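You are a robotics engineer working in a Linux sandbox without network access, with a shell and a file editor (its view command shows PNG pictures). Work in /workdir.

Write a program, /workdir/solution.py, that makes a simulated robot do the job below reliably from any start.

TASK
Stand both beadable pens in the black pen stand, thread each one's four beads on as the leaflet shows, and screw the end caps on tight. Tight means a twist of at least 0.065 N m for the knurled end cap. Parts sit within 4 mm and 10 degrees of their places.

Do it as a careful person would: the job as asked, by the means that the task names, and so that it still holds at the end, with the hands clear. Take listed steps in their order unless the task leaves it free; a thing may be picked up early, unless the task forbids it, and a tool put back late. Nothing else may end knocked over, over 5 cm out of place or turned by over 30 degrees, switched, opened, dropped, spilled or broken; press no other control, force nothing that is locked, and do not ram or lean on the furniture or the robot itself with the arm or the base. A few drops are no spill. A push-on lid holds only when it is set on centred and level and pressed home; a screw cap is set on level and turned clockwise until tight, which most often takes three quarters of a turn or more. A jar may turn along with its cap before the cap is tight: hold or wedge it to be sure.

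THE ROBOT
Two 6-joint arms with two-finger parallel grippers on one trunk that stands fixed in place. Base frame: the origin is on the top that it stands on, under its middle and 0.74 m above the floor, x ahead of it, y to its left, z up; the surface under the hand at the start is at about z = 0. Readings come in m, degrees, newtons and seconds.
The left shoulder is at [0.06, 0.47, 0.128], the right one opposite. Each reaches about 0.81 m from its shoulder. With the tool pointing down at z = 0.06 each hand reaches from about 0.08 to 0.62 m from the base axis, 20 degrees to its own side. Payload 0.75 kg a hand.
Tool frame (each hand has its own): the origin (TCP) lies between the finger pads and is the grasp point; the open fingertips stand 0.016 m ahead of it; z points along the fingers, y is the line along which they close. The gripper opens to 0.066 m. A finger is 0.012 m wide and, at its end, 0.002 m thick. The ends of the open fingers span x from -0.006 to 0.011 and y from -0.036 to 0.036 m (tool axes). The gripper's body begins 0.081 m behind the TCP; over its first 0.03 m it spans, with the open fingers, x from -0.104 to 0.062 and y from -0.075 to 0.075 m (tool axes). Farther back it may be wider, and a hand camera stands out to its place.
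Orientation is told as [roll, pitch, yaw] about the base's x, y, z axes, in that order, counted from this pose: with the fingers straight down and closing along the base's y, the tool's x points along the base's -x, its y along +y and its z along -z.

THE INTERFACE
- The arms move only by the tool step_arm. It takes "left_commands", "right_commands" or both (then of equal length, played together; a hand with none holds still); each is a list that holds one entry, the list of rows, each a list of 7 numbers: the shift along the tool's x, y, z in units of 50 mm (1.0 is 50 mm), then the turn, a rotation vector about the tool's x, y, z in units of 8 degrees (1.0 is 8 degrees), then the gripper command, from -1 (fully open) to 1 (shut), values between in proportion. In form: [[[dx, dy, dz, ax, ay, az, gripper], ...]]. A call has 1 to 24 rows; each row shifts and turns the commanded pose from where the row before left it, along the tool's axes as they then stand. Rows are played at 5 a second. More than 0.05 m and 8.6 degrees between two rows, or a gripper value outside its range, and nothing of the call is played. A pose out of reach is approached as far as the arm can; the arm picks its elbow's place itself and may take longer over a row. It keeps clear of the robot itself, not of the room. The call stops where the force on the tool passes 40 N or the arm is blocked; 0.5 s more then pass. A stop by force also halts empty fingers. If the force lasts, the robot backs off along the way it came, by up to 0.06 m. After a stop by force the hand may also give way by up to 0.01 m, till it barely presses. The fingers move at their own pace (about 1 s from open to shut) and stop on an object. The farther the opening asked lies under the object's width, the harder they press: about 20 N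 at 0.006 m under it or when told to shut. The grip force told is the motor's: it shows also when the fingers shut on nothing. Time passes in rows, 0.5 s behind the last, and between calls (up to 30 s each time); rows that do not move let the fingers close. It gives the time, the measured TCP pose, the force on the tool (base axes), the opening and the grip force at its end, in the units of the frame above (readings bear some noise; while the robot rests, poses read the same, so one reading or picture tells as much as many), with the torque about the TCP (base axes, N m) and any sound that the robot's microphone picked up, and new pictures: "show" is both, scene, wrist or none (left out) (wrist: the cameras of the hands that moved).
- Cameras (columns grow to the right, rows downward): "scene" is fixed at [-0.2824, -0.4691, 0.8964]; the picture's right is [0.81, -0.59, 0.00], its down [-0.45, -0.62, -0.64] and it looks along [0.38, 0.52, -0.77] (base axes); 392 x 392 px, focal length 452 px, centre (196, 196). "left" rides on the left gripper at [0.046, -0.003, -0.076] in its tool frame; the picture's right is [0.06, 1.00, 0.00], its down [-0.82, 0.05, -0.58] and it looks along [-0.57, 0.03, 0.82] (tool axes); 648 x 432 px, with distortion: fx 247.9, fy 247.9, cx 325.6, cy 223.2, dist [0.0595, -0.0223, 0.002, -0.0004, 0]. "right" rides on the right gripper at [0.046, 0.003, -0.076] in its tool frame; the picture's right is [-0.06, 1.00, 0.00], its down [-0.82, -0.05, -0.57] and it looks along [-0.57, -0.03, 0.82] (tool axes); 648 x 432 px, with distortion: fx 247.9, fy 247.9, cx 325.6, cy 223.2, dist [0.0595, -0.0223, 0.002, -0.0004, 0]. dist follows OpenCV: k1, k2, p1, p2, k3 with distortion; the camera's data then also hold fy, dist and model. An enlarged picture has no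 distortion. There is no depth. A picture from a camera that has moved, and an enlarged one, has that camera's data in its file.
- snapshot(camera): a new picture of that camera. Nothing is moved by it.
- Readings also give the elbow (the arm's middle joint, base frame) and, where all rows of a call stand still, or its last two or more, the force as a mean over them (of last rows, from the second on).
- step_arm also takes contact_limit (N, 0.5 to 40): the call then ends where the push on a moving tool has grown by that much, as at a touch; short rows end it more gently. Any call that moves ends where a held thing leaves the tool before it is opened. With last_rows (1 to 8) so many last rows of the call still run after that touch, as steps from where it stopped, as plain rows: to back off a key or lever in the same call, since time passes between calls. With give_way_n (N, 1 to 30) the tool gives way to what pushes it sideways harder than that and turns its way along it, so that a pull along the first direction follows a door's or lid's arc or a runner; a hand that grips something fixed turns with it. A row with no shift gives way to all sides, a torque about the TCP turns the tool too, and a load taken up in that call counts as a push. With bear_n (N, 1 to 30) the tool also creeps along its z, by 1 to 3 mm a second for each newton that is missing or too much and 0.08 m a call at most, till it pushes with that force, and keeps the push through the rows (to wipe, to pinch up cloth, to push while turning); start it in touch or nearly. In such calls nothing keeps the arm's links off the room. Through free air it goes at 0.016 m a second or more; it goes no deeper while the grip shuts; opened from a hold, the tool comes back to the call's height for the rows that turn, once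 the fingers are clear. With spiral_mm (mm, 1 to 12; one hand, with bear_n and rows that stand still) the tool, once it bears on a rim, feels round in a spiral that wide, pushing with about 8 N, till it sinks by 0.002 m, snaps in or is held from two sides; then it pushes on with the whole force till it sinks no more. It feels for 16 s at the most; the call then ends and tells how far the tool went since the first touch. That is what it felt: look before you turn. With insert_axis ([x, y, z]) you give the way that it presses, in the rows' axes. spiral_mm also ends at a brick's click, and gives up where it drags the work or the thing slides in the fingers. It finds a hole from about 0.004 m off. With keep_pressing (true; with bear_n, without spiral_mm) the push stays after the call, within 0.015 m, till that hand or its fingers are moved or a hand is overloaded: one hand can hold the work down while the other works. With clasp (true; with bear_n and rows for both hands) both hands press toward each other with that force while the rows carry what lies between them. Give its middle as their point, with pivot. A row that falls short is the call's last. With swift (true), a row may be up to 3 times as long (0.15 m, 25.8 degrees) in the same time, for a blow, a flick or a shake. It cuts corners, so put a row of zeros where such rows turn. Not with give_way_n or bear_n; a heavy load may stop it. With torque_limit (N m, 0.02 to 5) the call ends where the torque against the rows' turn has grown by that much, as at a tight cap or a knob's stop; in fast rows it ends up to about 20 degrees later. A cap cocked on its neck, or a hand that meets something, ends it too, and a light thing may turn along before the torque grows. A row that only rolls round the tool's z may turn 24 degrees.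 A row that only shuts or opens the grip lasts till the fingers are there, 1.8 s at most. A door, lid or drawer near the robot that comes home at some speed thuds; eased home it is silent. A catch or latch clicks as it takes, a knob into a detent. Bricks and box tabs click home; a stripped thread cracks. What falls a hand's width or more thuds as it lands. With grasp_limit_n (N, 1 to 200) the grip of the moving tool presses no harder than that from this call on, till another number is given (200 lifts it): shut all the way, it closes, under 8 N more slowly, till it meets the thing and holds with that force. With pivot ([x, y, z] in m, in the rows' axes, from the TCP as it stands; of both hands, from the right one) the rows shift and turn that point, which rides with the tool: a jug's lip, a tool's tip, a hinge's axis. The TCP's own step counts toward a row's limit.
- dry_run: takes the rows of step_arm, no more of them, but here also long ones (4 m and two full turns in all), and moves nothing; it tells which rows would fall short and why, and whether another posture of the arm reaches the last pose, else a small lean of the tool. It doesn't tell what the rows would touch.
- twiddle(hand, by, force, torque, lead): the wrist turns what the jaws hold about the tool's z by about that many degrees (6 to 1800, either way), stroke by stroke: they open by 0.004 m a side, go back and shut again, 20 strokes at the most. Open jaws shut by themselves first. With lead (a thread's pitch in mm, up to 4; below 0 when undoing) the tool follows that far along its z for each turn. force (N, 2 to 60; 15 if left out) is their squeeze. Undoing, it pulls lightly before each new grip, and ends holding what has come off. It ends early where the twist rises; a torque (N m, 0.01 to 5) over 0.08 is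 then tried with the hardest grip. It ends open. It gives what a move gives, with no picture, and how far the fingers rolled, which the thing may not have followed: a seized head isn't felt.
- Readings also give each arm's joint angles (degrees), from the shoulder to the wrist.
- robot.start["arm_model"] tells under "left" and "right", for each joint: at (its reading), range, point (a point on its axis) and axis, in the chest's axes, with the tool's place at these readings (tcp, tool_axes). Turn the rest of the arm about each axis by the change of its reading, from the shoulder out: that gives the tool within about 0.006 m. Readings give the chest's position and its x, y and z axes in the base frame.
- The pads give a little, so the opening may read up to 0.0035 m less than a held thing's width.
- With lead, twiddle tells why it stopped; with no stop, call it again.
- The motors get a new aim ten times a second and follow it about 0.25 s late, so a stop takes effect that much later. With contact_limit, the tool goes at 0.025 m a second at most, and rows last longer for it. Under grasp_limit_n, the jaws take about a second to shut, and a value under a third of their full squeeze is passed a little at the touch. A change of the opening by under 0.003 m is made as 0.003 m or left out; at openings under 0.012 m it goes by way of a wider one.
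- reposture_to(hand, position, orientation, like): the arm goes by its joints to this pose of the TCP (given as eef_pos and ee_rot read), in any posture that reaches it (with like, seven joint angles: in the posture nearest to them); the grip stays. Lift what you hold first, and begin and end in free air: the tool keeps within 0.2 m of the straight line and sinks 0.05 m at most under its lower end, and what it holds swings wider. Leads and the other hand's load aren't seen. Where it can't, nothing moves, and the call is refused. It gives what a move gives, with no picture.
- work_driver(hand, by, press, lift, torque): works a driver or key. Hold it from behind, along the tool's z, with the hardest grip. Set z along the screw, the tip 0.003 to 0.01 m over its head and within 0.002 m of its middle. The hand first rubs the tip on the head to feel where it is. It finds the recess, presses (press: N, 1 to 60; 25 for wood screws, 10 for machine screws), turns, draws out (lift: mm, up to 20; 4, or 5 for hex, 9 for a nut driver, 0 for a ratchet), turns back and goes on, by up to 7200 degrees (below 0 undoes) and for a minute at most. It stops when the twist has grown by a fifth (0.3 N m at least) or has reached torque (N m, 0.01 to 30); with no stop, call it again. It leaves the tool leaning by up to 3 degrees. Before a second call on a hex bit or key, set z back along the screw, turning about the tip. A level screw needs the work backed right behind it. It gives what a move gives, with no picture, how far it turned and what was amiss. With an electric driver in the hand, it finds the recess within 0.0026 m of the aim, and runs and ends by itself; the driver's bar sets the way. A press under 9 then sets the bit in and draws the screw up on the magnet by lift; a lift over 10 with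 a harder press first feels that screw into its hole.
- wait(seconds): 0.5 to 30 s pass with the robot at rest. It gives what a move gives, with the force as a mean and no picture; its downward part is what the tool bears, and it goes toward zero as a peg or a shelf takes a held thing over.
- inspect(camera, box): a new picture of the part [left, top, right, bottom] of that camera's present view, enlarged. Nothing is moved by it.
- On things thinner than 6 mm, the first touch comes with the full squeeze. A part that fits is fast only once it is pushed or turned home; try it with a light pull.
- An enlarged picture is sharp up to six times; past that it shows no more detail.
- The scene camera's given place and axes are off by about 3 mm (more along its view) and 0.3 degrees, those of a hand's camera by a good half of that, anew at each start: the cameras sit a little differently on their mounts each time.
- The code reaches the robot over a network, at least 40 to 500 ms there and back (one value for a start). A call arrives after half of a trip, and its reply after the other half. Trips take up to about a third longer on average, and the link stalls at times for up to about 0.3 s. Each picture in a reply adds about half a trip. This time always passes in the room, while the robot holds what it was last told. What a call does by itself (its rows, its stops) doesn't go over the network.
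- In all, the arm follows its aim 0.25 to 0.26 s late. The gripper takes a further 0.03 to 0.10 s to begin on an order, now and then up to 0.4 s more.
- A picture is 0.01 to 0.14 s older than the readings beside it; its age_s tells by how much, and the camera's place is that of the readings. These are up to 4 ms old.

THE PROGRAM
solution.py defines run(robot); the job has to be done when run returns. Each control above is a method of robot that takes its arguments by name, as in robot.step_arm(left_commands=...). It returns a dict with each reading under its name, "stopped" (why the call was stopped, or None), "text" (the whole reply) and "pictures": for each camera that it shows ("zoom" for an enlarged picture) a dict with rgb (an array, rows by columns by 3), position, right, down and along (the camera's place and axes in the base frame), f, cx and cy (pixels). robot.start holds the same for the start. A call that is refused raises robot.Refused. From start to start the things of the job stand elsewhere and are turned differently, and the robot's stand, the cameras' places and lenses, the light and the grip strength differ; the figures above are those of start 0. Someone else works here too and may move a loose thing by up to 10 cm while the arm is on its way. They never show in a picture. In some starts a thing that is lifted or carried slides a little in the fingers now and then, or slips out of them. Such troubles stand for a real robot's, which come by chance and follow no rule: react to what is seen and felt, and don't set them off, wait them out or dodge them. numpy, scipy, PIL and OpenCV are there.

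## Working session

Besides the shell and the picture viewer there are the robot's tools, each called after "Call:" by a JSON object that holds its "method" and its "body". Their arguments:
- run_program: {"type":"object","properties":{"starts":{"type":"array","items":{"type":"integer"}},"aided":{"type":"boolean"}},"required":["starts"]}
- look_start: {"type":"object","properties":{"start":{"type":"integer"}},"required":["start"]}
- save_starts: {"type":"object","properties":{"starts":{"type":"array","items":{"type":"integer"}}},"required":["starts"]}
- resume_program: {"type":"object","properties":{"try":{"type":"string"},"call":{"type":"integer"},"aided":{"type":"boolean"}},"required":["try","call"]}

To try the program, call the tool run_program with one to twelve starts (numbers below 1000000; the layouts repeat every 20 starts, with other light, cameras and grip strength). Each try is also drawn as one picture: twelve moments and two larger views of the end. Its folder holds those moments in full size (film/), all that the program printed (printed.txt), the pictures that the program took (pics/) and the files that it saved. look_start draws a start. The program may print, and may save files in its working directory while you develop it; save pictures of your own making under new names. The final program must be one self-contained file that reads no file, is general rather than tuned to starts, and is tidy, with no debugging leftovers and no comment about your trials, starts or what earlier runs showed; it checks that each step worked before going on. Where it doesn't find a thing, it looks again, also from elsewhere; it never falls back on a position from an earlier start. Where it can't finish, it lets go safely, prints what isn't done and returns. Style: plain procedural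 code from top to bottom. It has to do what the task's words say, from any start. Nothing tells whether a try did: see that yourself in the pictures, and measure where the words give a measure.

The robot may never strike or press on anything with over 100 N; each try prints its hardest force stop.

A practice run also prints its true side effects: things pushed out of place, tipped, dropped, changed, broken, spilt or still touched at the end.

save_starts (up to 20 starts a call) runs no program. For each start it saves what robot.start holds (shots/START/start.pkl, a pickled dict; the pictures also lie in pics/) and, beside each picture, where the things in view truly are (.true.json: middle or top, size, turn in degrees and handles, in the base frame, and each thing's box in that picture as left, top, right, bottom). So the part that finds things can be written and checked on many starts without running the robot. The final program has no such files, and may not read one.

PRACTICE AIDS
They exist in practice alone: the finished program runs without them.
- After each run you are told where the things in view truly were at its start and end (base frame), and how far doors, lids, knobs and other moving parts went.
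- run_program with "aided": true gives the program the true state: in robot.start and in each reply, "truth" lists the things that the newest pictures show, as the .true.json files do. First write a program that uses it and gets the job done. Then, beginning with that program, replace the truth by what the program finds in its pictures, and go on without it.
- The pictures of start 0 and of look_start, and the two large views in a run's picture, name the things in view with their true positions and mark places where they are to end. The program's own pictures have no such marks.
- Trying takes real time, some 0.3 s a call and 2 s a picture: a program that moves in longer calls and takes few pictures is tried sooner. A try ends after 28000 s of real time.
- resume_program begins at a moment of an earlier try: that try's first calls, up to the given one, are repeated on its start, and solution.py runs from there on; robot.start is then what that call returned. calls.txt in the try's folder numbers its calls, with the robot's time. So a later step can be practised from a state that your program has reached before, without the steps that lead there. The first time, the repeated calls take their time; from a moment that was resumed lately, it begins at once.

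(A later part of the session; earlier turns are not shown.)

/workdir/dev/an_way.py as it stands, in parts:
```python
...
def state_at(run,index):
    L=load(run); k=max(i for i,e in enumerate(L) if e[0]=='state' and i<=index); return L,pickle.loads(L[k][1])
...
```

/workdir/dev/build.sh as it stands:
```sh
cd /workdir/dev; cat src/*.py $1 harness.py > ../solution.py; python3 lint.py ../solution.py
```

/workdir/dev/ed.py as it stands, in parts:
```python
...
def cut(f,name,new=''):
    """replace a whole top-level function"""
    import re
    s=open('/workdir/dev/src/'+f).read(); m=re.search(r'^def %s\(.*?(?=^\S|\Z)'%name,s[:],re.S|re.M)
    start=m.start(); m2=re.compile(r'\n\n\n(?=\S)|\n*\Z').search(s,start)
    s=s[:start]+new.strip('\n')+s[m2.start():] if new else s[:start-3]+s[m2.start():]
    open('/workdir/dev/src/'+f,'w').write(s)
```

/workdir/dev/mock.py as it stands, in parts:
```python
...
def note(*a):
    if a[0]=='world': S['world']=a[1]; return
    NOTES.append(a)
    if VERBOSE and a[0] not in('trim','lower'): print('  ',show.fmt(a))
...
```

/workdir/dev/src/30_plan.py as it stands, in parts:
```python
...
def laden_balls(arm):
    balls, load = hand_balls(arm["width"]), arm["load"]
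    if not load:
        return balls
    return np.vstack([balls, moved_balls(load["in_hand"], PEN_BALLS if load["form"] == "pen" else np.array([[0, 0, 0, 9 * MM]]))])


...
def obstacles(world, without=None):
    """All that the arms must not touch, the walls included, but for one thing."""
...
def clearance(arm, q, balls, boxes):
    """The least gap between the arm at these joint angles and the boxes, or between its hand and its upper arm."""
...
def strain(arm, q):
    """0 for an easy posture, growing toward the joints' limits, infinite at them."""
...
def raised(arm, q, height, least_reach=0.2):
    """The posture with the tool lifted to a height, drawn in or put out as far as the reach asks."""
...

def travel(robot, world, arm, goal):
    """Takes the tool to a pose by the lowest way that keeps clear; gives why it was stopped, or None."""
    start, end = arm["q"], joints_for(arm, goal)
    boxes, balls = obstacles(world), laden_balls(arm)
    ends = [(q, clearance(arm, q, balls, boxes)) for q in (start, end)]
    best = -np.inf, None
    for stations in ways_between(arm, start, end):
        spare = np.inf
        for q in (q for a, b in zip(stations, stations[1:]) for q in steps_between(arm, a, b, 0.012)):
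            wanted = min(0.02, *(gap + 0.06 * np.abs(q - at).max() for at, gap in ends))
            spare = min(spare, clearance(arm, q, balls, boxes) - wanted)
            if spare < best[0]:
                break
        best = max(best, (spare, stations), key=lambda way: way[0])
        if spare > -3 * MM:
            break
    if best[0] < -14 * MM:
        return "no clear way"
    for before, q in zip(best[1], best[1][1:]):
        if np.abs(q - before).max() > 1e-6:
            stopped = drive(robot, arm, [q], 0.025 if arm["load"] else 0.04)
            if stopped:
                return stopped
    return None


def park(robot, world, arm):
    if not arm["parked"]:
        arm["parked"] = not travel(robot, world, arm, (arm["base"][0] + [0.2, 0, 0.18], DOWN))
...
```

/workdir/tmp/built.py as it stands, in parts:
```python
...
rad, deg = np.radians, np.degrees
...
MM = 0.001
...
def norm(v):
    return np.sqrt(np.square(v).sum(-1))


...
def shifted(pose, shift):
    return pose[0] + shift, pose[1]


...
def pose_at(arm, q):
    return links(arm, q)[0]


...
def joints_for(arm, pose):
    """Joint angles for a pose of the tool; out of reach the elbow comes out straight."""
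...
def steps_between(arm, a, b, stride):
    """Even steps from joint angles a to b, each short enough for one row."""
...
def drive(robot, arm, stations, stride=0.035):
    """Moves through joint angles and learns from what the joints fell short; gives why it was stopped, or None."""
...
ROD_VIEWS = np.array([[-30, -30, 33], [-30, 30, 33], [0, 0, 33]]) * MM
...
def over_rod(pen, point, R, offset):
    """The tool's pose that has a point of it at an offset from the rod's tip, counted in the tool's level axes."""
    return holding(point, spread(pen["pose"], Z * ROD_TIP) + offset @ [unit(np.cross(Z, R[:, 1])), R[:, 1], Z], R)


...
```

```bash
cd /workdir/dev; cat src/75_screw.py src/80_run.py harness.py; cat ed.py
```

```text
# Screwing the caps tight. The fingers come from above and the wrist alone rolls. Twists are counted beyond the
# wrist's own friction.

CAP_HOLD = Z * 13 * MM
STROKES = 9


def roll(robot, arm, degrees):
    """Rolls the wrist clockwise; gives the twist that it then bears, or None if it was stopped."""
    steps = np.linspace(0, rad(degrees), int(abs(degrees) / 13) + 2)[1:]
    stopped = play(robot, arm, [arm["aim"] + np.eye(6)[5] * step for step in steps])
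    return None if stopped else arm["reply"][arm["name"] + "_moment"][2]


def stroke_over(world, arm, pen, point):
    """The postures of the longest roll that the arm can make with its fingers round a point."""
    q, boxes, runs = joints_for(arm, holding(CAP_HOLD, point, DOWN)), obstacles(world, pen), [[]]
    for angle in range(-156, 145, 12):
        rolled = np.r_[q[:5], rad(angle)]
        if strain(arm, rolled) < np.inf and clearance(arm, rolled, hand_balls(0.03), boxes) > 5 * MM:
            runs[-1].append(rolled)
        else:
            runs.append([])
    return max(runs, key=len)


def turn_cap(robot, arm, point, first, last, friction):
    """Turns the cap at a point, in strokes between two angles of the wrist, till the twist has risen well over the
    0.065 N m that are asked for; tells whether it has. Single readings are too rough for that."""
    twists = [0.0] * 5
    for _ in range(STROKES):
        set_opening(robot, arm, 0.024)
        roll(robot, arm, first - deg(arm["aim"][5]))
        if norm(trim(robot, arm, CAP_HOLD, point, MM, 1.3 * MM)) > 3.5 * MM:
            return False
        set_opening(robot, arm, 0.0, grasp_limit_n=200)
        note("grip cap", arm["width"], point - spread(tool_pose(arm), CAP_HOLD))
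        while 11 * MM < arm["width"] < 14 * MM and deg(arm["aim"][5]) < last:
            twist = roll(robot, arm, 8 if max(twists[-1], np.mean(twists[-3:]) + 0.01) > 0.05 else 24)
            note("twist", deg(arm["q"][5]), twist, friction)
            if twist is None:
                break
            twists.append(twist - friction)
            if np.mean(twists[-2:]) > 0.125 or np.mean(twists[-5:]) > 0.085:
                return True
        if not 11 * MM < arm["width"] < 14 * MM:
            return False
    return False


def tighten(robot, world, pen):
    """Screws down the cap that is on the pen and takes the hand off it; tells whether it is tight."""
    cap = pen["stack"][-1]
    for _ in range(4):
        pose = spread(pen["pose"], Z * (stack_height(pen) - HALF_HEIGHT["cap"] + MM)), pen["pose"][1]
        strokes = [(arm, stroke_over(world, arm, pen, pose[0])) for arm in world["arms"]]
        arm, stroke = max(strokes, key=lambda option: len(option[1]) - 5 * option[0]["parked"])
        if len(stroke) < 6:
            return False
        set_opening(robot, employ(robot, world, arm), 0.03)
        if travel(robot, world, arm, shifted(pose_at(arm, stroke[len(stroke) // 2]), Z * 0.035)):
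            continue
        found = sight_thing(robot, arm, cap, pose)
        if not found:
            refind_stand(robot, world, arm)
            continue
        ray = found[0] - compose(tool_pose(arm), arm["camera"])[0]
        point = found[0] + 0.5 * ray * (pose[0] - found[0])[2] / ray[2]
        first, last = deg(stroke[0][5]), deg(stroke[-1][5])
        twists = [roll(robot, arm, 4) for _ in range(8)]
        if None in twists:
            continue
        roll(robot, arm, first - deg(arm["aim"][5]))
        slide(robot, arm, holding(CAP_HOLD, point + Z * 6 * MM, tool_pose(arm)[1]))
        tight = turn_cap(robot, arm, point, first, last, np.mean(twists))
        set_opening(robot, arm, 0.03)
        rise(robot, arm, point[2] + 0.05)
        if tight:
            return True
    return False


# The job, in the leaflet's order

PENS = [("pink", 0.04), ("teal", -0.04)]
STEPS = [("blue", "teal"), ("purple", "pink"), ("yellow", "teal"), ("gold", "pink"), ("silver", "teal"), ("white", "pink"),
         ("green", "teal"), ("red", "pink"), ("cap", "teal"), ("cap", "pink")]
ATTEMPTS = 12


def mount(robot, world, name, pen):
    """Finds the pen or part of that name and puts it in its place, with whatever that takes; tells whether it did."""
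    near = seat_of(world, pen)[0]
    for _ in range(ATTEMPTS):
        thing = locate_pen(robot, world, pen, near) if name == pen["name"] else locate(robot, world, name, near)
        if not thing or thing.get("seated"):
            return bool(thing)
        near, thing["sure"] = thing["pose"][0], False
        choice = choose_grasp(world, thing, pen)
        if not choice:
            continue
        arm, pose, opening = choice
        if not pick(robot, world, thing, arm, pose, opening):
            thing["failures"].append((arm["name"], pose[1]))
            continue
        for _ in range(4):
            R = choose_mounting(world, arm, thing, thing["in_hand"], pen)[1] if holds(arm) else None
            note("mount", name, arm["name"], R, holds(arm))
            if R is None or (insert_pen if thing is pen else thread_part)(robot, world, arm, pen, R):
                break
            thing["failures"].append((arm["name"], R))
        if holds(arm) and not set_down(robot, world, arm, pen) and holds(arm):
            return False
        near = tool_pose(arm)[0] if thing["pose"] is None else thing["pose"][0]
        if arm["load"]:
            note("lost", name, near)
            forget(world, thing)
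            arm["load"] = None
            set_opening(robot, arm, 0.03)
            take_readings(arm, robot.wait(seconds=1))
            if thing is not pen and norm((near - pen["pose"][0])[:2]) < 0.06 and on_pen(robot, world, arm, thing, pen):
                pen["stack"].append(thing)
                return True
    return False


def note_pens(world, views):
    """Notes a pen in each board's block; the one that shows the more pink is the pink one."""
    def pinkness(hole):
        colours = [colour_within(view, spread(hole, np.vstack([ring(4, 10, 8), ring(4, 26, 8)]))) for view in views]
        return colours.count("pink") - colours.count("teal")

    for (name, hole), pose in zip(PENS, sorted(holes(world), key=pinkness, reverse=True)):
        world["pens"].append({"name": name, "form": "pen", "pose": pose, "hole": hole, "stack": [], "sunk": True,
                              "seated": False, "sure": True, "failures": [], "places": []})


def do_job(robot, world):
    """Gives what is not done, or None."""
    views = calibrate(robot, world)
    if not views:
        return "the boards or the leaflet were not found, so nothing was done"
    note_pens(world, views)
    if not find_stand(world, views, workplace(world), (0.2, 0.2)) and not refind_stand(robot, world, world["arms"][1]):
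        return "the pen stand was not found, so nothing was done"
    for board in list(world["boards"].values())[::-1]:
        survey(robot, world, board[0], -0.35 * X)
    pens, loose = {pen["name"]: pen for pen in world["pens"]}, []
    for name, colour in [(name, name) for name in pens] + STEPS:
        note("step", name, colour)
        if not mount(robot, world, name, pens[colour]):
            return f"the job stopped at the step '{name}' for the {colour} pen"
        if name == "cap" and not tighten(robot, world, pens[colour]):
            loose.append(colour)
    return f"the cap of the {' and '.join(loose)} pen is not tight" if loose else None


def run(robot):
    world = {"arms": [new_arm(robot, name) for name in ("left", "right")], "boards": {}, "stand": None, "leaflet": None,
             "pens": [], "parts": [], "sightings": []}
    note("world", world)
    try:
        for arm in world["arms"]:
            fix_aim(robot, arm)
            drive(robot, arm, [raised(arm, arm["q"], 0.32)])
        undone = do_job(robot, world)
    except robot.Refused as refusal:
        undone = f"the robot refused a call ({refusal}), and the job stopped there"
    for arm in world["arms"]:
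        if holds(arm):
            set_down(robot, world, arm, world["pens"][0])
        park(robot, world, arm)
    print(f"Not done: {undone}." if undone else "Both pens are beaded and their caps are tight.")


# ---- development harness ----
import pickle as _pickle, time as _time, copy as _copy
_LOG = []
_W = {}
def _strip(r):
    r = dict(r)
    if 'pictures' in r: r['pictures'] = {k: {a: b for a, b in c.items() if a != 'rgb'} | {'sum': int(c['rgb'][::7, ::7].sum())} for k, c in r['pictures'].items()}
    return r
class _Logged:
    def __init__(s, robot): s._r = robot; s.start = robot.start; s.Refused = robot.Refused; s.last = robot.start; s.truth = {}; _LOG.append(('start', {}, _strip(robot.start), 0.0))
    def __getattr__(s, name):
        def call(**kw):
            r = getattr(s._r, name)(**kw); s.last = r
            _LOG.append((name, kw, _strip(r), _time.process_time())); return r
        return call
def _snapshot():
    w = dict(_W['world'], sightings=[])
    return _pickle.dumps(w)
def note(*a):
    if a[0] == 'world': _W['world'] = a[1]; return
    if a[0] in ('step', 'mount', 'lost'): _LOG.append(('state', _snapshot(), None, _time.process_time()))
    _LOG.append(('note', _copy.deepcopy(a), None, _time.process_time()))
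_run = run
def run(robot):
    np.set_printoptions(precision=2, suppress=True, linewidth=200)
    cv2.setNumThreads(1)
    try: _run(_Logged(robot))
    finally:
        if _W: _LOG.append(('state', _snapshot(), None, _time.process_time()))
        _pickle.dump(_LOG, open('log.pkl', 'wb'))
def sub(f,a,b,n=1):
    s=open('/workdir/dev/src/'+f).read(); assert s.count(a)>=1,(f,a); assert n!=1 or s.count(a)==1,(f,a,s.count(a)); open('/workdir/dev/src/'+f,'w').write(s.replace(a,b))
def cut(f,name,new=''):
    """replace a whole top-level function"""
    import re
    s=open('/workdir/dev/src/'+f).read(); m=re.search(r'^def %s\(.*?(?=^\S|\Z)'%name,s[:],re.S|re.M)
    start=m.start(); m2=re.compile(r'\n\n\n(?=\S)|\n*\Z').search(s,start)
    s=s[:start]+new.strip('\n')+s[m2.start():] if new else s[:start-3]+s[m2.start():]
    open('/workdir/dev/src/'+f,'w').write(s)
```

```bash
cd /workdir/dev; cp -r src src_v4; cat an_way.py; cat rb.py; cat show.py | head -60; cat mock.py
```

```text
from lib import *
import sys
def state_at(run,index):
    L=load(run); k=max(i for i,e in enumerate(L) if e[0]=='state' and i<=index); return L,pickle.loads(L[k][1])
if __name__=='__main__':
  for run,index,name in (('027_start11',264,'right'),('027_start18',487,'left')):
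    L,world=state_at(run,index); arm=[a for a in world['arms'] if a['name']==name][0]
    boxes,balls=obstacles(world),laden_balls(arm)
    note_=L[index][1]
    if note_[3] is not None: pen=world['pens'][1]; goal=over_rod(pen,arm['load']['in_hand'][0],note_[3],ROD_VIEWS[0])
    else: goal=shifted(L[index+1][1][2][1][0],Z*.03)
    start,end=arm['q'],joints_for(arm,goal)
    print(run,deg(start),deg(end),[round(clearance(arm,q,balls,boxes)*1000,1) for q in(start,end)])
    for st in ways_between(arm,start,end):
        qs=[q for a,b in zip(st,st[1:]) for q in steps_between(arm,a,b,.012)]
        cs=[clearance(arm,q,balls,boxes) for q in qs]; k=int(np.argmin(cs)); q=qs[k]
        pose,(_,sh,el,wr,_,_),_=links(arm,q); hand=moved_balls(pose,balls)
        limbs=np.c_[np.vstack([np.linspace(wr,el,6)[1:],[.75*el+.25*sh]]),np.full(6,.045)]
        g=gaps(np.vstack([hand,limbs]),boxes); a,b=np.unravel_index(g.argmin(),g.shape)
        print('  worst %.0f at %d/%d'%(cs[k]*1000,k,len(qs)),'ball',a-len(hand),'box',b,'%.0f'%(g.min()*1000),pose[0]*1000,deg(q).round())
"""rebuild(run): yields (index, note, views since the last note, world) for the notes of a run"""
from lib import *
import lib
lib.note=lambda *a: None
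def rebuild(run,kinds,lo=0,hi=10**9):
    L=load(run)
    world=pickle.loads(next(e[1] for e in L if e[0]=='state')); pics=[]; loadnow=None
    arms={a['name']:a for a in world['arms']}; last=L[0][2]
    for i,e in enumerate(L):
        if e[0]=='state':
            world=pickle.loads(e[1]); arms={a['name']:a for a in world['arms']}
        elif e[0]=='note':
            if e[1][0] in kinds and lo<=i<=hi:
                def get(n=1,pics=list(pics),arms=arms):
                    out=[]
                    for cam,r,rd in pics[-n:]:
                        take_readings(arms[cam],rd); out.append(getview(arms[cam],r))
                    return out
                yield i,e[1],get,world
        elif e[0]=='inspect': pics.append((e[1]['camera'],e[2],last))
        elif 'left_eef_pos' in e[2]: last=e[2]
"""show.py run [first last] [kinds]: the notes of a run, compactly"""
from logs import *
import sys
from scipy.spatial.transform import Rotation
mm=lambda v: '('+' '.join('%.1f'%x for x in np.asarray(v)*1000)+')'
def ax(R): a=R[:,2]; return 't%.0f/az%.0f'%(np.degrees(np.arccos(np.clip(a[2],-1,1))),np.degrees(np.arctan2(a[1],a[0])))
def tool(R):
    M=R@np.diag([-1.,1,-1]); yaw=np.degrees(np.arctan2(-M[0,1],M[1,1])); p=np.degrees(np.arctan2(-M[2,0],M[2,2])); return 'yaw%.0f p%.0f'%(yaw,p)
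def inh(h): a=h[1][:,2]; return mm(h[0])+' lean%.0f skew%.0f'%(np.degrees(np.arctan2(a[0],-a[2])),np.degrees(np.arcsin(np.clip(a[1],-1,1))))
def fmt(a):
    k=a[0]
    if k=='spot': return 'spot %s %s %.0f'%(mm(a[1][:2]),a[2],a[3])
    if k=='examine': return 'examine %s %s %s'%(a[1],mm(a[2][0]),{n:round(float(s)) for n,s in a[3].items()})
    if k=='examined': return 'examined %s %s %s hole %.2f'%(a[1],mm(a[2][0]),ax(a[2][1]),a[3])
    if k=='sight': return 'sight %s moved %s %s->%s score %.0f share %.2f %s'%(a[1],mm(a[3][0]-a[2][0]),ax(a[2][1]),ax(a[3][1]),a[4],a[5],a[6])
    if k=='pen': return 'pen %s n=%d %s %s share %.2f moved %s'%(a[1],a[2],mm(a[4][0]),ax(a[4][1]),a[5],mm(a[4][0]-a[6][0]) if isinstance(a[6],tuple) else '')
    if k=='found pen': return 'found pen %s guess %s %s -> %s %s roll %.0f share %.2f sunk %s'%(a[1],mm(a[2][0]),ax(a[2][1]),mm(a[3][0]),ax(a[3][1]),np.degrees(np.arctan2(a[3][1][1,0],a[3][1][0,0]))%90,a[4],a[5])
    if k=='stand': return 'stand %.2f %.2f %s'%(a[1],a[2],mm(a[3][0]))
    if k=='grasp': return 'grasp %s cost %.2f '%(a[1],a[2])+('%s %s %s open %.0f'%(a[3][0],mm(a[3][1][0]),tool(a[3][1][1]),a[3][2]*1000) if a[3] else 'NONE')
    if k=='load': return 'load %s %s w%.1f'%(a[1],inh(a[2]),a[3]*1000)
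    if k=='closed': return 'closed %s %s w%.1f %s'%(a[1],a[2],a[3]*1000,inh(a[4]))
    if k=='settle': return 'settle %s -> %s'%(mm(a[1]),a[2] if isinstance(a[2],str) else mm(a[2]))
    if k=='lower': return 'lower %s %s w%.1f F%s'%(mm(a[1]),a[2],a[3]*1000,a[4])
    if k=='mount': return 'mount %s %s %s holds %s'%(a[1],a[2],None if a[3] is None else tool(a[3]),a[4])
    if k=='set down': return 'set down %s cost %.2f '%(a[1],a[2][0])+('%s %s'%(mm(a[2][1][0][0]),tool(a[2][1][0][1])) if a[2][1] else 'NONE')
    if k=='hover stand': return 'hover stand %.2f %s %s'%(a[1],mm(a[2][:3]),np.degrees(a[2][3:]))
    if k=='twiddle': return 'twiddle '+' | '.join(l for l in a[1].split('\n') if 'roll' in l or 'twist' in l)[:300]
    if k=='trim': return '   trim %s F%.1f'%(mm(a[1]),a[2])
    if k=='lost': return 'LOST %s %s'%(a[1],mm(a[2]))
    return ' '.join(str(x) for x in a)
if __name__=='__main__':
    L=load(sys.argv[1]); a=sys.argv[2:]; lo,hi=(int(a[0]),int(a[1])) if len(a)>1 and a[0].isdigit() else (0,10**9)
    kinds=a[-1].split(',') if a and not a[-1].isdigit() else None
    clock=0;calls=0
    for i,e in enumerate(L):
        if e[2]: clock=e[2].get('clock',clock); calls+=e[0]!='start'
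        if not lo<=i<=hi: continue
        if e[0]=='note' and (not kinds or e[1][0] in kinds or (kinds[0]=='-' and e[1][0] not in kinds)) and not (kinds and kinds[0]=='-' and e[1][0] in kinds): print(i,'c%d t%.0f'%(calls,clock),fmt(e[1]))
        elif e[2] and (e[2].get('stopped') or 'out of reach' in e[2].get('text','')): print(i,'t%.0f'%clock,'STOP',e[0],e[2].get('stopped'))
    print('cpu %.0f'%L[-1][3],'pictures',sum(e[0]=='inspect' for e in L))
"""Kinematic mock with oracle vision: mock.py first last [v]"""
import lib, time, copy
from lib import *
import show
START=filled(load('020_start1')[0][2])
NOTES=[]; VERBOSE=len(sys.argv)>3
def note(*a):
    if a[0]=='world': S['world']=a[1]; return
    NOTES.append(a)
    if VERBOSE and a[0] not in('trim','lower'): print('  ',show.fmt(a))
S={}
def layout(rng):
    bx,by=rng.choice([.1,.15,.2,.25,.3]),rng.choice([.085,.135,.185])
    boards={'left':level_pose(bx,by,0,0),'right':level_pose(bx,by-.38,0,0)}
    yaw=rad(rng.uniform(-22,22))
    stand=level_pose(np.clip(bx+rng.uniform(-.01,.05),.12,.30),by-.19+rng.uniform(-.015,.015),0,yaw)
    leaf=level_pose(bx+rng.uniform(.2,.24),by-.19+rng.uniform(-.12,.12),0,rad(rng.uniform(-10,10)))
    w=dict(boards=boards,stand=stand,leaflet=leaf,arms=S['arms'],parts=[],pens=[dict(name=n,form='pen',stack=[],sunk=True,pose=compose(boards[s],(np.array([.058,0,.05]),np.eye(3)))) for n,s in(('pink','left'),('teal','right'))])
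    for side,names in(('left','red blue yellow gold cap'),('right','green purple white silver cap')):
        for n in names.split():
            while True:
                p=boards[side][0]+[rng.uniform(-.12,.13),rng.uniform(-.11,.11),0]; p[2]=floor_under(w,p)
                f=FORMS[n]; t=0 if rng.random()<.55 else {'round':rng.uniform(35,90),'faceted':rng.choice([49,90]),'spacer':rng.choice([30,90]),'cap':rng.choice([90,90,180])}[f]
                R=turn(Z*rng.uniform(0,7))@turn(Y*rad(t)); part=dict(name=n,form=f)
                lev=all(floor_under(w,p+o)==p[2] for o in ring(8,0,8)); p[2]+=lowest(part,R)
                g=gaps(np.r_[p,.009][None],obstacles(w))[0,3:].min()
                if lev and p[2]<.03 and g>.001: break
            w['parts'].append(dict(part,pose=(p,R)))
    return w
class Robot:
    class Refused(Exception): pass
    def __init__(s,rng):
        s.start=START; s.rng=rng; s.arms={n:new_arm(s,n) for n in('left','right')}; S['arms']=list(s.arms.values()); s.clock=0; s.calls=0; s.worst=(1,None)
        for a in s.arms.values(): a['cmd']=tool_pose(a); a['held']=None
        s.w=layout(rng)
    def reply(s,text=''):
        r={'stopped':None,'text':text,'clock':s.clock}; s.calls+=1
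        for n,a in s.arms.items():
            p,R=tool_pose(a); r.update({n+'_eef_pos':list(p),n+'_ee_rot':list(Rotation.from_matrix(R@DOWN).as_euler('xyz',degrees=True)),n+'_grip_width':a['width'],n+'_force':[0,0,0],n+'_joint angles':[0]*7,n+'_moment':[0,0,0.04+s.rng.normal()*.022+(max(0,(a['cap']['spun']-1070)*.0018) if a.get('cap') else 0)]})
            if a['held']: a['held']['pose']=compose((p,R),a['in'])
        return r
    def reposture_to(s,hand,**k): a=s.arms[hand]; a['cmd']=tool_pose(a); return s.reply()
    def wait(s,seconds): return s.reply()
    def twiddle(s,hand,**k): s.release(s.arms[hand]); s.arms[hand]['cmd']=tool_pose(s.arms[hand]); return s.reply('rose to the torque')
    def release(s,a):
        t=a['held']; a['held']=None
        if not t: return
        p,R=t['pose']; tilt=angle_between(R[:,2],Z)
        if t['form']=='pen':
            for h in(.04,-.04):
                seat=compose(s.w['stand'],(np.array([0,h,.048]),np.eye(3)))
                if norm((p-seat[0])[:2])<.006 and tilt<10: t['pose']=seat; t['sunk']=True; return
            tilt=95
        for pen in s.w['pens']:
            if t['form']!='pen' and norm((p-pen['pose'][0])[:2])<.004 and p[2]>.1:
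                if min(tilt,180-tilt)>10: print('  tilted on rod',t['name'],tilt)
                t['pose']=spread(pen['pose'],Z*(stack_height(pen)+HALF_HEIGHT[t['form']])),np.eye(3); pen['stack'].append(t); s.w['parts']=[x for x in s.w['parts'] if x is not t]; return
        f=t['form']; low=min(tilt,180-tilt)
        new={'round':0 if low<28 else low,'faceted':0 if low<35 else 49 if low<70 else 90,'spacer':0 if low<58 else 90,'cap':0 if low<43 else 90,'pen':85}[f]
        new=new if tilt<90 else 180-new
        R=turn(Z*np.arctan2(R[1,2],R[0,2]))@turn(Y*rad(new)); t['sunk']=False
        t['pose']=np.r_[p[:2],floor_under(s.w,p)+lowest(t,R)],R; s.staged=getattr(s,'staged',[])+[t['name']]
    def step_arm(s,grasp_limit_n=None,**k):
        (key,(rows,)),=k.items(); a=s.arms[key.split('_')[0]]
        assert 1<=len(rows)<=24
        for r in rows:
            assert norm(np.array(r[:3]))<=1.0001 and norm(np.array(r[3:6]))*8<=(24 if norm(np.array(r[:5]))<1e-9 else 8.6) and -1<=r[6]<=1,r
            a['cmd']=compose(a['cmd'],(np.array(r[:3])*.05,turn(rad(8)*np.array(r[3:6])))); s.clock+=.2
            aim=joints_for(a,a['cmd']); (_,R),piv,axs=links(a,aim); sag=SAG*np.cross(axs,piv[5]+.1*R[:,2]-piv)[:,2]; band=FRICTION+.55*np.abs(sag)
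            rest=aim-sag+rad(.15)*s.rng.normal(size=6); q5=a['q'][5]; a['q']=np.clip(a['q'],rest-band,rest+band)
            if a.get('cap'): a['cap']['spun']+=deg(a['q'][5]-q5)
            if (a['q']<a['limits'][:,0]).any() or (a['q']>a['limits'][:,1]).any(): print('  LIMIT',a['name'],deg(a['q']))
            if a['held']: a['held']['pose']=compose(tool_pose(a),a['in'])
            near=[t for t in s.w['parts']+s.w['pens'] if t is not a['held'] and norm(t['pose'][0]-tool_pose(a)[0])>(.03 if t['form']!='pen' else 0) and not(t['form']=='pen' and norm((t['pose'][0]-tool_pose(a)[0])[:2])<.035)]
            c=clearance(a,a['q'],hand_balls(a['width']),obstacles(dict(s.w,parts=[t for t in near if t['form']!='pen'],pens=[t for t in near if t['form']=='pen'])))
            if c<s.worst[0]: s.worst=c,show.fmt(NOTES[-1]) if NOTES else ''
        want=(1-r[6])/2*.066; s.clock+=.6
        if want>.003: a['cap']=None
        if want<.003 and not a['held']:
            for pen in s.w['pens']:
                if pen['stack'] and pen['stack'][-1]['form']=='cap' and norm(pen['stack'][-1]['pose'][0]-spread(tool_pose(a),Z*.013))<.006:
                    a['cap']=pen['stack'][-1]; a['cap'].setdefault('spun',0); a['width']=.013; return s.reply()
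            tool=tool_pose(a); t=min(s.w['parts']+s.w['pens'],key=lambda t:norm(middle_of(t,t['pose'])-spread(tool,Z*.01)))
            if norm(middle_of(t,t['pose'])-spread(tool,Z*.01))<.011:
                p,R=compose(inverse(tool),t['pose'])
                if t['form']!='round' and abs(R[1,2])<.5: R=turn_between(R[:,2],unit(R[:,2]*[1,0,1]))@R
                a['held']=t; a['in']=p-Y*middle_of(t,(p,R))[1],R
        if want>.003: s.release(a)
        a['width']=.014 if a['held'] else want
        return s.reply()
def near_truth(things,pose,name,within=.008):
    return next((t for t in things if t['name']==name and norm(t['pose'][0]-pose[0])<within),None)
def calibrate(robot,world):
    world.update(boards=robot.w['boards'],leaflet=robot.w['leaflet'])
    for arm in world['arms']: park(robot,world,arm)
    return [0]
def find_stand(world,*a): world['stand']=S['robot'].w['stand']; return True
sight_stand=find_stand
def colour_within(view,p): return 'pink' if p[0,1]>0 else 'teal'
in_sight=project=lambda *a: True
def look(robot,arm,*a): return {'arm':arm,'camera':compose(tool_pose(arm),arm['camera'])}
def past_load(v): return v
def fit(views,shape,guess,*a): return guess,1,None
def survey(robot,world,centre,lean):
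    arm=employ(robot,world,nearer_arm(world,centre))
    if not go_and_face(robot,world,arm,centre,0.32,lambda way,q:4*norm(way-unit(Z+lean))): print('  no survey view',centre); return
    for t in robot.w['parts']:
        if np.abs(t['pose'][0]-centre).max()<.16 and all(norm(p['pose'][0]-t['pose'][0])>.013 for p in world['parts']): world['parts'].append(dict(name=t['name'],form=t['form'],pose=t['pose'],sure=False,failures=[],places=[]))
def examine(robot,world,part):
    arm=employ(robot,world,nearer_arm(world,part['pose'][0])); t=near_truth(robot.w['parts'],part['pose'],part['name'])
    if not go_and_face(robot,world,arm,part['pose'][0],0.16,lambda way,q:4*(1-abs(way@part['pose'][1][:,2]))): print('  no examine view',part['pose'][0]); t=None
    if t:
        part.update(pose=t['pose'],sure=True); note('examined',part['name'],part['pose'],0)
        f=abs(unit(look(robot,arm)['camera'][0]-t['pose'][0])@t['pose'][1][:,2])
        if f<.45 and t['form'] in('cap','spacer'): print('  poor facing %.2f'%f,t['name'],t['pose'][0])
    else: forget(world,part)
def sight_part(view,part,pose,*a):
    w=S['robot'].w; t=near_truth(w['parts']+w['pens'][0]['stack']+w['pens'][1]['stack'],pose,part['name'])
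    return t and (t['pose'][0],t['pose'][1] if t['pose'][1][:,2]@pose[1][:,2]>0 else t['pose'][1]@DOWN)
def sight_pen(views,pen,pose,*a):
    t=near_truth(S['robot'].w['pens'],pose,pen['name'],.012); return (t['pose'],1) if t and views else (pose,0)
def locate_pen(robot,world,pen,near):
    t=[t for t in robot.w['pens'] if t['name']==pen['name']][0]; pen.update(pose=t['pose'],sunk=t['sunk'],sure=True,seated=norm(t['pose'][0]-seat_of(world,pen)[0])<.01); return pen
def examine_pen(robot,world,arm,pen,point):
    pen['pose']=min(holes(world),key=lambda h:norm(h[0]-point)); n=len(pen_views(robot,world,arm,spread(pen['pose'],Z*.035),.1,3))
    if n<3: print('  only',n,'pen views')
    return locate_pen(robot,world,pen,point)
for n in 'note calibrate find_stand look past_load fit survey examine sight_part sight_pen locate_pen examine_pen sight_stand colour_within in_sight project'.split(): setattr(lib,n,globals()[n])
if __name__=='__main__':
  for seed in range(int(sys.argv[1]),int(sys.argv[2])):
    NOTES.clear(); t0=time.process_time(); S['robot']=r=Robot(np.random.default_rng(seed))
    print('seed',seed,r.w['boards']['left'][0],end=' '); run(r)
    print('   t %.0f calls %d cpu %.0f'%(r.clock,r.calls,time.process_time()-t0),'picks',sum(n[0]=='grasp' for n in NOTES),'staged',getattr(r,'staged',[]),'spun',[round(p['stack'][-1].get('spun',0)) for p in r.w['pens'] if p['stack']],'worst %.1f'%(r.worst[0]*1000),r.worst[1][:50],flush=True)
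```

```bash
cd /workdir/dev; cat > /tmp/e1.py <<'EOF'
from ed import *
cut('30_plan.py','ways_between','''
def way_between(arm, start, end, advance):
    """The lowest plain way from one posture to another, or else one where two trees of random postures meet; or None.
    advance tells how far the arm gets from one posture toward another."""
    for height in (0, 0.05, 0.08, 0.12, 0.17, 0.22, 0.27, 0.33):
        for reach in (0.2, 0.28):
            way = [start, raised(arm, start, height, reach), raised(arm, end, height, reach), end]
            if all(advance(a, b) is b for a, b in zip(way, way[1:])):
                return way
    low, high = np.sort([start, end], 0) + rad([[-20, -35, -25, -25, -25, -60], [20, 5, 25, 25, 25, 60]])
    trees, random = ([[start]], [[end]]), np.random.default_rng(0)
    for count in range(300):
        target = random.uniform(low, high)
        if strain(arm, target) == np.inf:
            continue
        for tree in trees[::1 if count % 2 else -1]:
            branch = min(tree, key=lambda branch: norm(branch[-1] - target))
            target = advance(branch[-1], target)
            tree.append(branch + [target])
        if trees[0][-1][-1] is trees[1][-1][-1]:
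            way, rest = [start], trees[0][-1][1:] + trees[1][-1][-2::-1]
            while rest:
                k = next((k for k in range(len(rest) - 1, 0, -1) if advance(way[-1], rest[k]) is rest[k]), 0)
                way, rest = way + [rest[k]], rest[k + 1:]
            return way
    return None
''')
cut('30_plan.py','travel','''
def travel(robot, world, arm, goal):
    """Takes the tool to a pose by a way that keeps clear; gives why it was stopped, or None."""
    start, end = arm["q"], joints_for(arm, goal)
    boxes, balls = obstacles(world), laden_balls(arm)
    ends = [(q, clearance(arm, q, balls, boxes)) for q in (start, end)]

    def advance(a, b):
        for q in steps_between(arm, a, b, 0.012):
            if clearance(arm, q, balls, boxes) + slack < min(0.02, *(gap + 0.06 * np.abs(q - at).max() for at, gap in ends)):
                return a
            a = q
        return b

    for slack in (3 * MM, 8 * MM, 14 * MM):
        way = way_between(arm, start, end, advance)
        note("way", slack, way)
        if way:
            break
    else:
        return "no clear way"
    for before, q in zip(way, way[1:]):
        if np.abs(q - before).max() > 1e-6:
            stopped = drive(robot, arm, [q], 0.025 if arm["load"] else 0.04)
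            if stopped:
                return stopped
    return None
''')
EOF
python3 - <<'EOF'
import sys; sys.path.insert(0,'/workdir/dev')
exec(open('/tmp/e1.py').read())
EOF
sh build.sh; cat lib.py | head -30
cat > an_way2.py <<'EOF'
from an_way import *
import lib,time
lib.drive=lambda robot,arm,st,stride: None
for run,index,name in (('027_start11',264,'right'),('027_start18',487,'left')):
    L,world=state_at(run,index); arm=[a for a in world['arms'] if a['name']==name][0]
    note_=L[index][1]
    if note_[3] is not None: pen=world['pens'][1]; goal=over_rod(pen,arm['load']['in_hand'][0],note_[3],ROD_VIEWS[0])
    else: goal=shifted(L[index+1][1][2][1][0],Z*.03)
    def nt(k,slack,way):
        print(slack,way and len(way))
        for q in way or []: print('   ',deg(q).round(),(pose_at(arm,q)[0]*1000).round())
    lib.note=nt
    t=time.process_time(); print(travel(None,world,arm,goal),time.process_time()-t)
EOF
export OPENBLAS_NUM_THREADS=1; python3 an_way2.py
```

```text
unused [] lines 1831
import glob, types, sys
from logs import *
src = ''.join(open(f).read() for f in sorted(glob.glob('/workdir/dev/src/*.py')))
open('/workdir/tmp/built.py', 'w').write(src)
exec(compile(src, '/workdir/tmp/built.py', 'exec'), globals())
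def arms_of(L):
    robot = types.SimpleNamespace(start=L[0][2])
    return {n: new_arm(robot, n) for n in ('left', 'right')}
def views_of(L, arms=None):
    """(index, last note, arm, picture entry) for each inspect, with the arms' readings kept up to date"""
    arms = arms or arms_of(L); tag = None
    for i, e in enumerate(L):
        if e[0] == 'note': tag = e[1]
        elif 'left_eef_pos' in e[2]:
            for a in arms.values(): take_readings(a, e[2])
        elif e[0] == 'inspect': yield i, tag, arms[e[1]['camera']], e[2]
def getview(arm, r): return view_of(arm, filled(r)['pictures']['zoom'])
def overlay(view, shape=None, pose=None, im=None, colour=(0, 255, 0), step=6, mask=False):
    im = (255 * (view['rgb'] / 255.) ** .8).astype(np.uint8) if im is None else im
    if mask: im[cv2.morphologyEx(view['hidden'], cv2.MORPH_GRADIENT, np.ones((2, 2))) > 0] = (255, 0, 255)
    if shape:
        for u in edges_of(view, shape, pose, step)[1]:
            if np.abs(u).max() < 2000: cv2.circle(im, tuple(np.round(u * 16).astype(int)), 12, colour, -1, cv2.LINE_AA, 4)
    return im
0.003 3
    [  93.   54.   39.  -22.   86. -105.] [ 94. 120.  59.]
    [ 89.  12.  26.  16.  94. -80.] [ 14. -23. 525.]
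    [ 54.  17.  77.  15. 100.  49.] [ 253. -115.  190.]
None 0.31605114000000006
0.003 4
    [-84. -20. 145.  -1.  54.  -3.] [ 79. 271.  59.]
    [-116.   11.  129.   -6.  105.   37.] [ -9. 361. 100.]
    [-118.   26.   80.  -15.   92.   63.] [-173.  129.  102.]
    [-120.   40.   73.   26.   95.   39.] [-72.  52.  45.]
None 4.486865769
```

```bash
cd /workdir/dev; ls ../ | head -30; python3 show.py 027_start18 examine,examined,step,grasp,mount | head -90
```

```text
dev
pics
runs
shots
solution.py
start0
tmp
108 c81 t105 step pink pink
109 c81 t105 grasp pink cost 0.42 left (156.4 184.7 76.0) yaw-0 p-0 open 32
129 c91 t126 mount pink left yaw-83 p0 holds True
172 c114 t157 step teal teal
173 c114 t157 grasp teal cost 0.47 right (154.9 -190.5 76.0) yaw75 p-0 open 32
196 c127 t178 mount teal right yaw86 p-2 holds True
242 c152 t206 step blue teal
247 c156 t215 examine blue (78.8 275.5 9.0) {'round': 16}
250 c158 t219 examine blue (78.7 276.2 9.5) {'round': 20}
253 c160 t224 examine blue (78.8 277.2 7.6) {'round': 18}
256 c162 t229 examine blue (78.6 276.1 7.5) {'round': 18}
259 c164 t233 examine blue (79.3 276.8 7.6) {'round': 18}
451 c274 t354 examine blue (79.5 275.2 9.0) {'round': 15}
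454 c276 t357 examine blue (78.8 277.2 8.1) {'round': 16}
457 c278 t363 examine blue (78.4 276.2 7.4) {'round': 18}
461 c281 t373 examine blue (79.4 276.8 7.6) {'round': 18}
464 c283 t376 examine blue (79.2 275.4 8.0) {'round': 23}
465 c283 t376 examined blue (78.6 275.7 8.1) t71/az97 hole 0.80
466 c283 t376 grasp blue cost 5.60 left (79.0 272.7 18.1) yaw-83 p-0 open 32
487 c293 t389 mount blue left None holds True
cpu 89 pictures 161
```

```bash
cd /workdir/dev; python3 show.py 027_start6 examine,examined,step,grasp,mount,sight,closed,load | sed -n 30,150p
```

```text
317 c184 t278 closed purple False w16.5 (3.5 -0.2 9.5) lean-11 skew-0
320 c186 t279 sight purple moved (-0.0 -0.2 0.7) t1/az49->t0/az24 score 62 share 0.96 purple
321 c186 t279 load purple (3.1 -0.1 9.0) lean-12 skew-1 w16.5
323 c186 t279 mount purple right yaw75 p-12 holds True
333 c194 t289 sight purple moved (-1.6 -1.2 -0.7) t0/az64->t0/az52 score 52 share 0.89 purple
334 c194 t289 load purple (4.7 1.1 9.6) lean-12 skew-1 w16.5
365 c207 t302 sight purple moved (0.5 0.1 1.0) t1/az85->t0/az99 score 68 share 0.83 purple
367 c207 t302 step yellow teal
372 c211 t311 examine yellow (188.8 275.7 7.0) {'cap': -8, 'faceted': 44, 'spacer': -1}
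373 c211 t311 examined yellow (189.1 276.0 7.6) t1/az-165 hole 0.36
374 c211 t311 grasp yellow cost 1.69 left (189.1 277.0 18.9) yaw90 p-10 open 32
378 c214 t319 sight yellow moved (1.8 -0.8 -0.4) t1/az-165->t0/az-119 score 166 share 0.87 yellow
391 c220 t325 closed yellow False w16.2 (2.0 -0.0 11.0) lean-11 skew1
394 c222 t327 sight yellow moved (2.5 -0.2 -0.0) t0/az-54->t0/az-177 score 96 share 0.90 yellow
395 c222 t327 load yellow (2.2 -2.5 11.1) lean-11 skew0 w16.2
397 c222 t327 mount yellow left yaw-75 p-11 holds True
407 c230 t338 sight yellow moved (2.6 2.7 -0.9) t0/az-140->t1/az-88 score 95 share 0.92 yellow
408 c230 t338 load yellow (4.2 0.7 11.8) lean-11 skew0 w16.2
433 c240 t348 sight yellow moved (0.0 0.2 -0.2) t0/az87->t0/az-101 score 109 share 0.87 yellow
435 c240 t348 step gold pink
441 c245 t354 examine gold (237.1 224.2 10.1) {'cap': 22, 'faceted': -21, 'spacer': 62}
444 c247 t358 examine gold (236.1 224.9 10.4) {'cap': -10, 'faceted': -33, 'spacer': 35}
445 c247 t358 examined gold (236.0 224.2 10.1) t0/az-90 hole 0.28
446 c247 t358 grasp gold cost 0.48 left (236.8 221.3 24.1) yaw-75 p-0 open 32
450 c250 t365 sight gold moved (-0.2 1.4 0.2) t0/az-90->t0/az-98 score 84 share 0.85 gold
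461 c255 t371 closed gold False w14.3 (4.0 0.2 13.0) lean0 skew-0
464 c257 t372 sight gold moved (0.5 0.3 0.1) t0/az9->t0/az-95 score 51 share 0.93 gold
465 c257 t372 load gold (4.1 0.5 13.0) lean-0 skew-1 w14.1
467 c257 t372 mount gold left yaw-60 p-0 holds True
477 c265 t380 sight gold moved (0.1 -0.1 -0.2) t0/az103->t0/az75 score 60 share 0.96 gold
478 c265 t380 load gold (3.9 0.5 13.0) lean-0 skew-0 w14.1
505 c276 t391 sight gold moved (-0.5 0.5 1.0) t0/az123->t0/az-87 score 64 share 0.77 gold
507 c276 t391 step silver teal
512 c280 t401 examine white (218.4 -103.3 9.2) {'cap': -21, 'faceted': -35, 'spacer': 6}
517 c284 t407 examine silver (219.7 -101.3 7.7) {'cap': -20, 'faceted': -10, 'spacer': 8}
518 c284 t407 examined silver (220.8 -100.8 7.4) t90/az-94 hole 0.68
519 c284 t407 grasp silver cost 6.29 right (220.2 -108.4 19.6) yaw-94 p20 open 32
523 c287 t415 sight silver moved (0.6 -1.8 -0.9) t90/az-94->t90/az-94 score 26 share 0.83 silver
530 c293 t424 examine silver (220.8 -100.8 7.4) {'cap': -20, 'faceted': -35, 'spacer': 15}
535 c297 t430 examine silver (219.6 -101.1 7.8) {'cap': -17, 'faceted': -12, 'spacer': 8}
536 c297 t430 examined silver (220.8 -100.9 7.5) t90/az86 hole 0.71
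537 c297 t430 grasp silver cost 7.30 right (220.3 -108.5 19.7) yaw-94 p20 open 32
541 c300 t439 sight silver moved (0.5 -1.5 -0.5) t90/az86->t90/az86 score 27 share 0.82 silver
548 c306 t449 examine silver (220.8 -100.9 7.5) {'cap': -18, 'faceted': -31, 'spacer': 17}
553 c310 t455 examine silver (219.7 -101.3 7.8) {'cap': -18, 'faceted': -10, 'spacer': 9}
554 c310 t455 examined silver (220.7 -101.0 7.6) t90/az86 hole 0.67
555 c310 t455 grasp silver cost 8.14 right (221.5 -105.3 24.7) yaw101 p-30 open 32
559 c313 t462 sight silver moved (-0.9 0.4 0.4) t90/az86->t90/az86 score 66 share 0.89 silver
571 t469 STOP step_arm stopped in row 1 (right hand): the held thing left the tool; the commanded pose is now the measured one
572 c319 t469 closed silver False w0.0 (5.8 0.2 18.6) lean-121 skew-10
578 c324 t473 examine silver (219.8 -100.6 8.0) {'cap': -25, 'faceted': -65, 'spacer': -31}
583 c328 t479 examine silver (219.8 -100.6 8.0) {'cap': -39, 'faceted': -64, 'spacer': -39}
586 c330 t482 examine white (134.3 -149.2 13.0) {'cap': -9, 'faceted': 33, 'spacer': -8}
587 c330 t482 examined white (133.9 -148.8 13.6) t0/az-90 hole 0.19
590 c332 t484 examine cap (106.4 -210.5 7.1) {'cap': 18, 'faceted': -21, 'spacer': 9}
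593 c334 t487 examine cap (106.9 -209.9 6.1) {'cap': 17, 'faceted': -23, 'spacer': 24}
596 c336 t490 examine cap (107.0 -209.6 6.8) {'cap': 23, 'faceted': -35, 'spacer': -6}
597 c336 t490 examined cap (105.9 -209.7 9.2) t0/az-90 hole 1.00
621 c350 t505 examine silver (210.7 -88.3 4.1) {'cap': 29, 'faceted': -18, 'spacer': 61}
626 c354 t511 examine silver (211.1 -89.1 3.7) {'cap': -14, 'faceted': -10, 'spacer': 41}
627 c354 t511 examined silver (211.4 -87.5 4.6) t0/az-90 hole 0.62
628 c354 t511 grasp silver cost 3.67 right (213.9 -96.7 16.8) yaw-75 p30 open 32
634 c359 t524 sight silver moved (-0.5 -1.7 -1.1) t0/az-90->t0/az-4 score 94 share 0.90 silver
647 c365 t530 closed silver False w13.3 (1.6 -1.1 15.6) lean31 skew-3
650 c367 t532 sight silver moved (-0.4 0.3 0.2) t4/az4->t8/az-19 score 72 share 0.93 silver
651 c367 t532 load silver (2.0 -0.3 15.7) lean28 skew3 w13.3
653 c367 t532 mount silver right yaw165 p28 holds True
666 c378 t550 sight silver moved (-0.4 -1.0 -0.6) t0/az131->t4/az49 score 77 share 0.97 gold
668 c378 t550 mount silver right yaw-45 p28 holds True
680 c388 t564 sight silver moved (-0.2 -0.1 -0.1) t0/az-76->t8/az-157 score 71 share 0.96 silver
681 c388 t564 load silver (2.1 -0.5 15.8) lean31 skew-4 w13.3
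683 c388 t564 mount silver right yaw135 p31 holds True
695 c398 t577 sight silver moved (-1.1 -1.0 -0.5) t0/az-145->t7/az-158 score 73 share 0.95 silver
696 c398 t577 load silver (1.9 1.0 15.9) lean28 skew2 w13.3
698 c398 t577 mount silver right yaw-165 p28 holds True
709 c407 t586 sight silver moved (-0.8 0.4 -0.2) t0/az173->t5/az101 score 86 share 0.96 gold
723 c417 t600 examine silver (142.2 -61.6 5.0) {'spacer': 60}
728 c421 t604 examine silver (142.0 -62.1 4.0) {'spacer': 58}
729 c421 t604 examined silver (142.6 -63.0 4.9) t0/az-90 hole 0.35
730 c421 t604 grasp silver cost 0.43 right (140.5 -60.9 18.9) yaw135 p-0 open 32
736 c426 t611 sight silver moved (-0.5 0.4 -0.9) t0/az-90->t0/az114 score 98 share 0.89 silver
745 c430 t617 closed silver False w14.1 (2.7 -1.5 13.0) lean-1 skew0
748 c432 t618 sight silver moved (-1.1 -0.8 0.5) t0/az90->t1/az-169 score 53 share 0.88 silver
749 c432 t618 load silver (2.4 1.3 12.7) lean-1 skew1 w14.1
751 c432 t618 mount silver right yaw60 p-1 holds True
762 c441 t628 sight silver moved (-0.1 -1.4 0.1) t0/az-7->t1/az-24 score 61 share 0.99 silver
763 c441 t628 load silver (3.5 0.7 12.8) lean-1 skew1 w14.1
796 c455 t641 sight silver moved (-0.6 0.8 0.3) t0/az10->t1/az74 score 81 share 0.84 silver
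798 c455 t641 step white pink
799 c455 t641 grasp white cost 0.87 right (133.0 -149.3 25.0) yaw-150 p-10 open 32
805 c460 t650 sight white moved (-1.2 -0.4 -0.0) t0/az-90->t0/az147 score 145 share 0.86 white
812 c463 t654 closed white False w17.1 (3.3 0.0 10.3) lean-11 skew1
815 c465 t656 sight white moved (0.3 -0.6 -0.0) t1/az119->t0/az156 score 108 share 0.88 white
816 c465 t656 load white (3.3 0.7 10.3) lean-11 skew1 w17.1
818 c465 t656 mount white right yaw75 p-11 holds True
828 c473 t666 sight white moved (-0.6 -1.6 0.1) t0/az-43->t0/az-5 score 102 share 0.91 white
829 c473 t666 load white (4.7 0.9 10.4) lean-12 skew1 w17.1
860 c486 t679 sight white moved (0.4 -0.5 0.6) t0/az151->t1/az89 score 101 share 0.85 white
862 c486 t679 step green teal
868 c491 t685 examine green (275.5 -143.5 14.1) {'round': 76}
869 c491 t685 examined green (275.5 -142.4 13.3) t0/az-90 hole 0.52
870 c491 t685 grasp green cost 0.43 right (275.5 -145.4 23.3) yaw-90 p-0 open 32
876 c496 t695 sight green moved (1.7 -3.6 1.2) t0/az-90->t0/az-96 score -7 share 0.02 None
880 c499 t698 examine green (275.5 -142.4 13.3) {'cap': -60}
885 c503 t704 examine green (275.5 -142.4 13.3) {'cap': -30}
910 c517 t711 examine green (197.8 -148.1 14.1) {'round': 82}
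911 c517 t711 examined green (198.4 -147.4 12.5) t0/az-90 hole 0.64
912 c517 t711 grasp green cost 0.81 right (197.6 -144.5 24.0) yaw105 p-0 open 32
918 c522 t720 sight green moved (-1.7 1.0 1.7) t0/az-90->t0/az102 score 105 share 0.98 green
925 c525 t725 closed green False w16.8 (3.2 0.7 10.9) lean0 skew0
928 c527 t726 sight green moved (-1.3 0.4 -0.3) t0/az97->t1/az104 score 54 share 0.80 green
929 c527 t726 load green (2.6 1.1 10.9) lean-0 skew0 w16.8
931 c527 t726 mount green right yaw60 p-0 holds True
941 c535 t733 sight green moved (0.1 -0.6 -1.2) t0/az105->t0/az-0 score 61 share 0.83 green
942 c535 t733 load green (3.3 0.7 11.7) lean-0 skew-0 w16.8
975 c549 t747 sight green moved (0.1 -0.4 0.0) t1/az98->t1/az85 score 69 share 0.85 green
977 c549 t747 step red pink
982 c553 t756 examine red (203.6 203.7 14.1) {'round': 77}
983 c553 t756 examined red (202.5 204.3 14.0) t0/az-90 hole 0.79
984 c553 t756 grasp red cost 0.48 left (202.5 201.3 24.0) yaw-90 p-0 open 32
989 c557 t761 sight red moved (-0.3 1.1 -0.1) t0/az-90->t0/az-138 score 112 share 0.99 red
```

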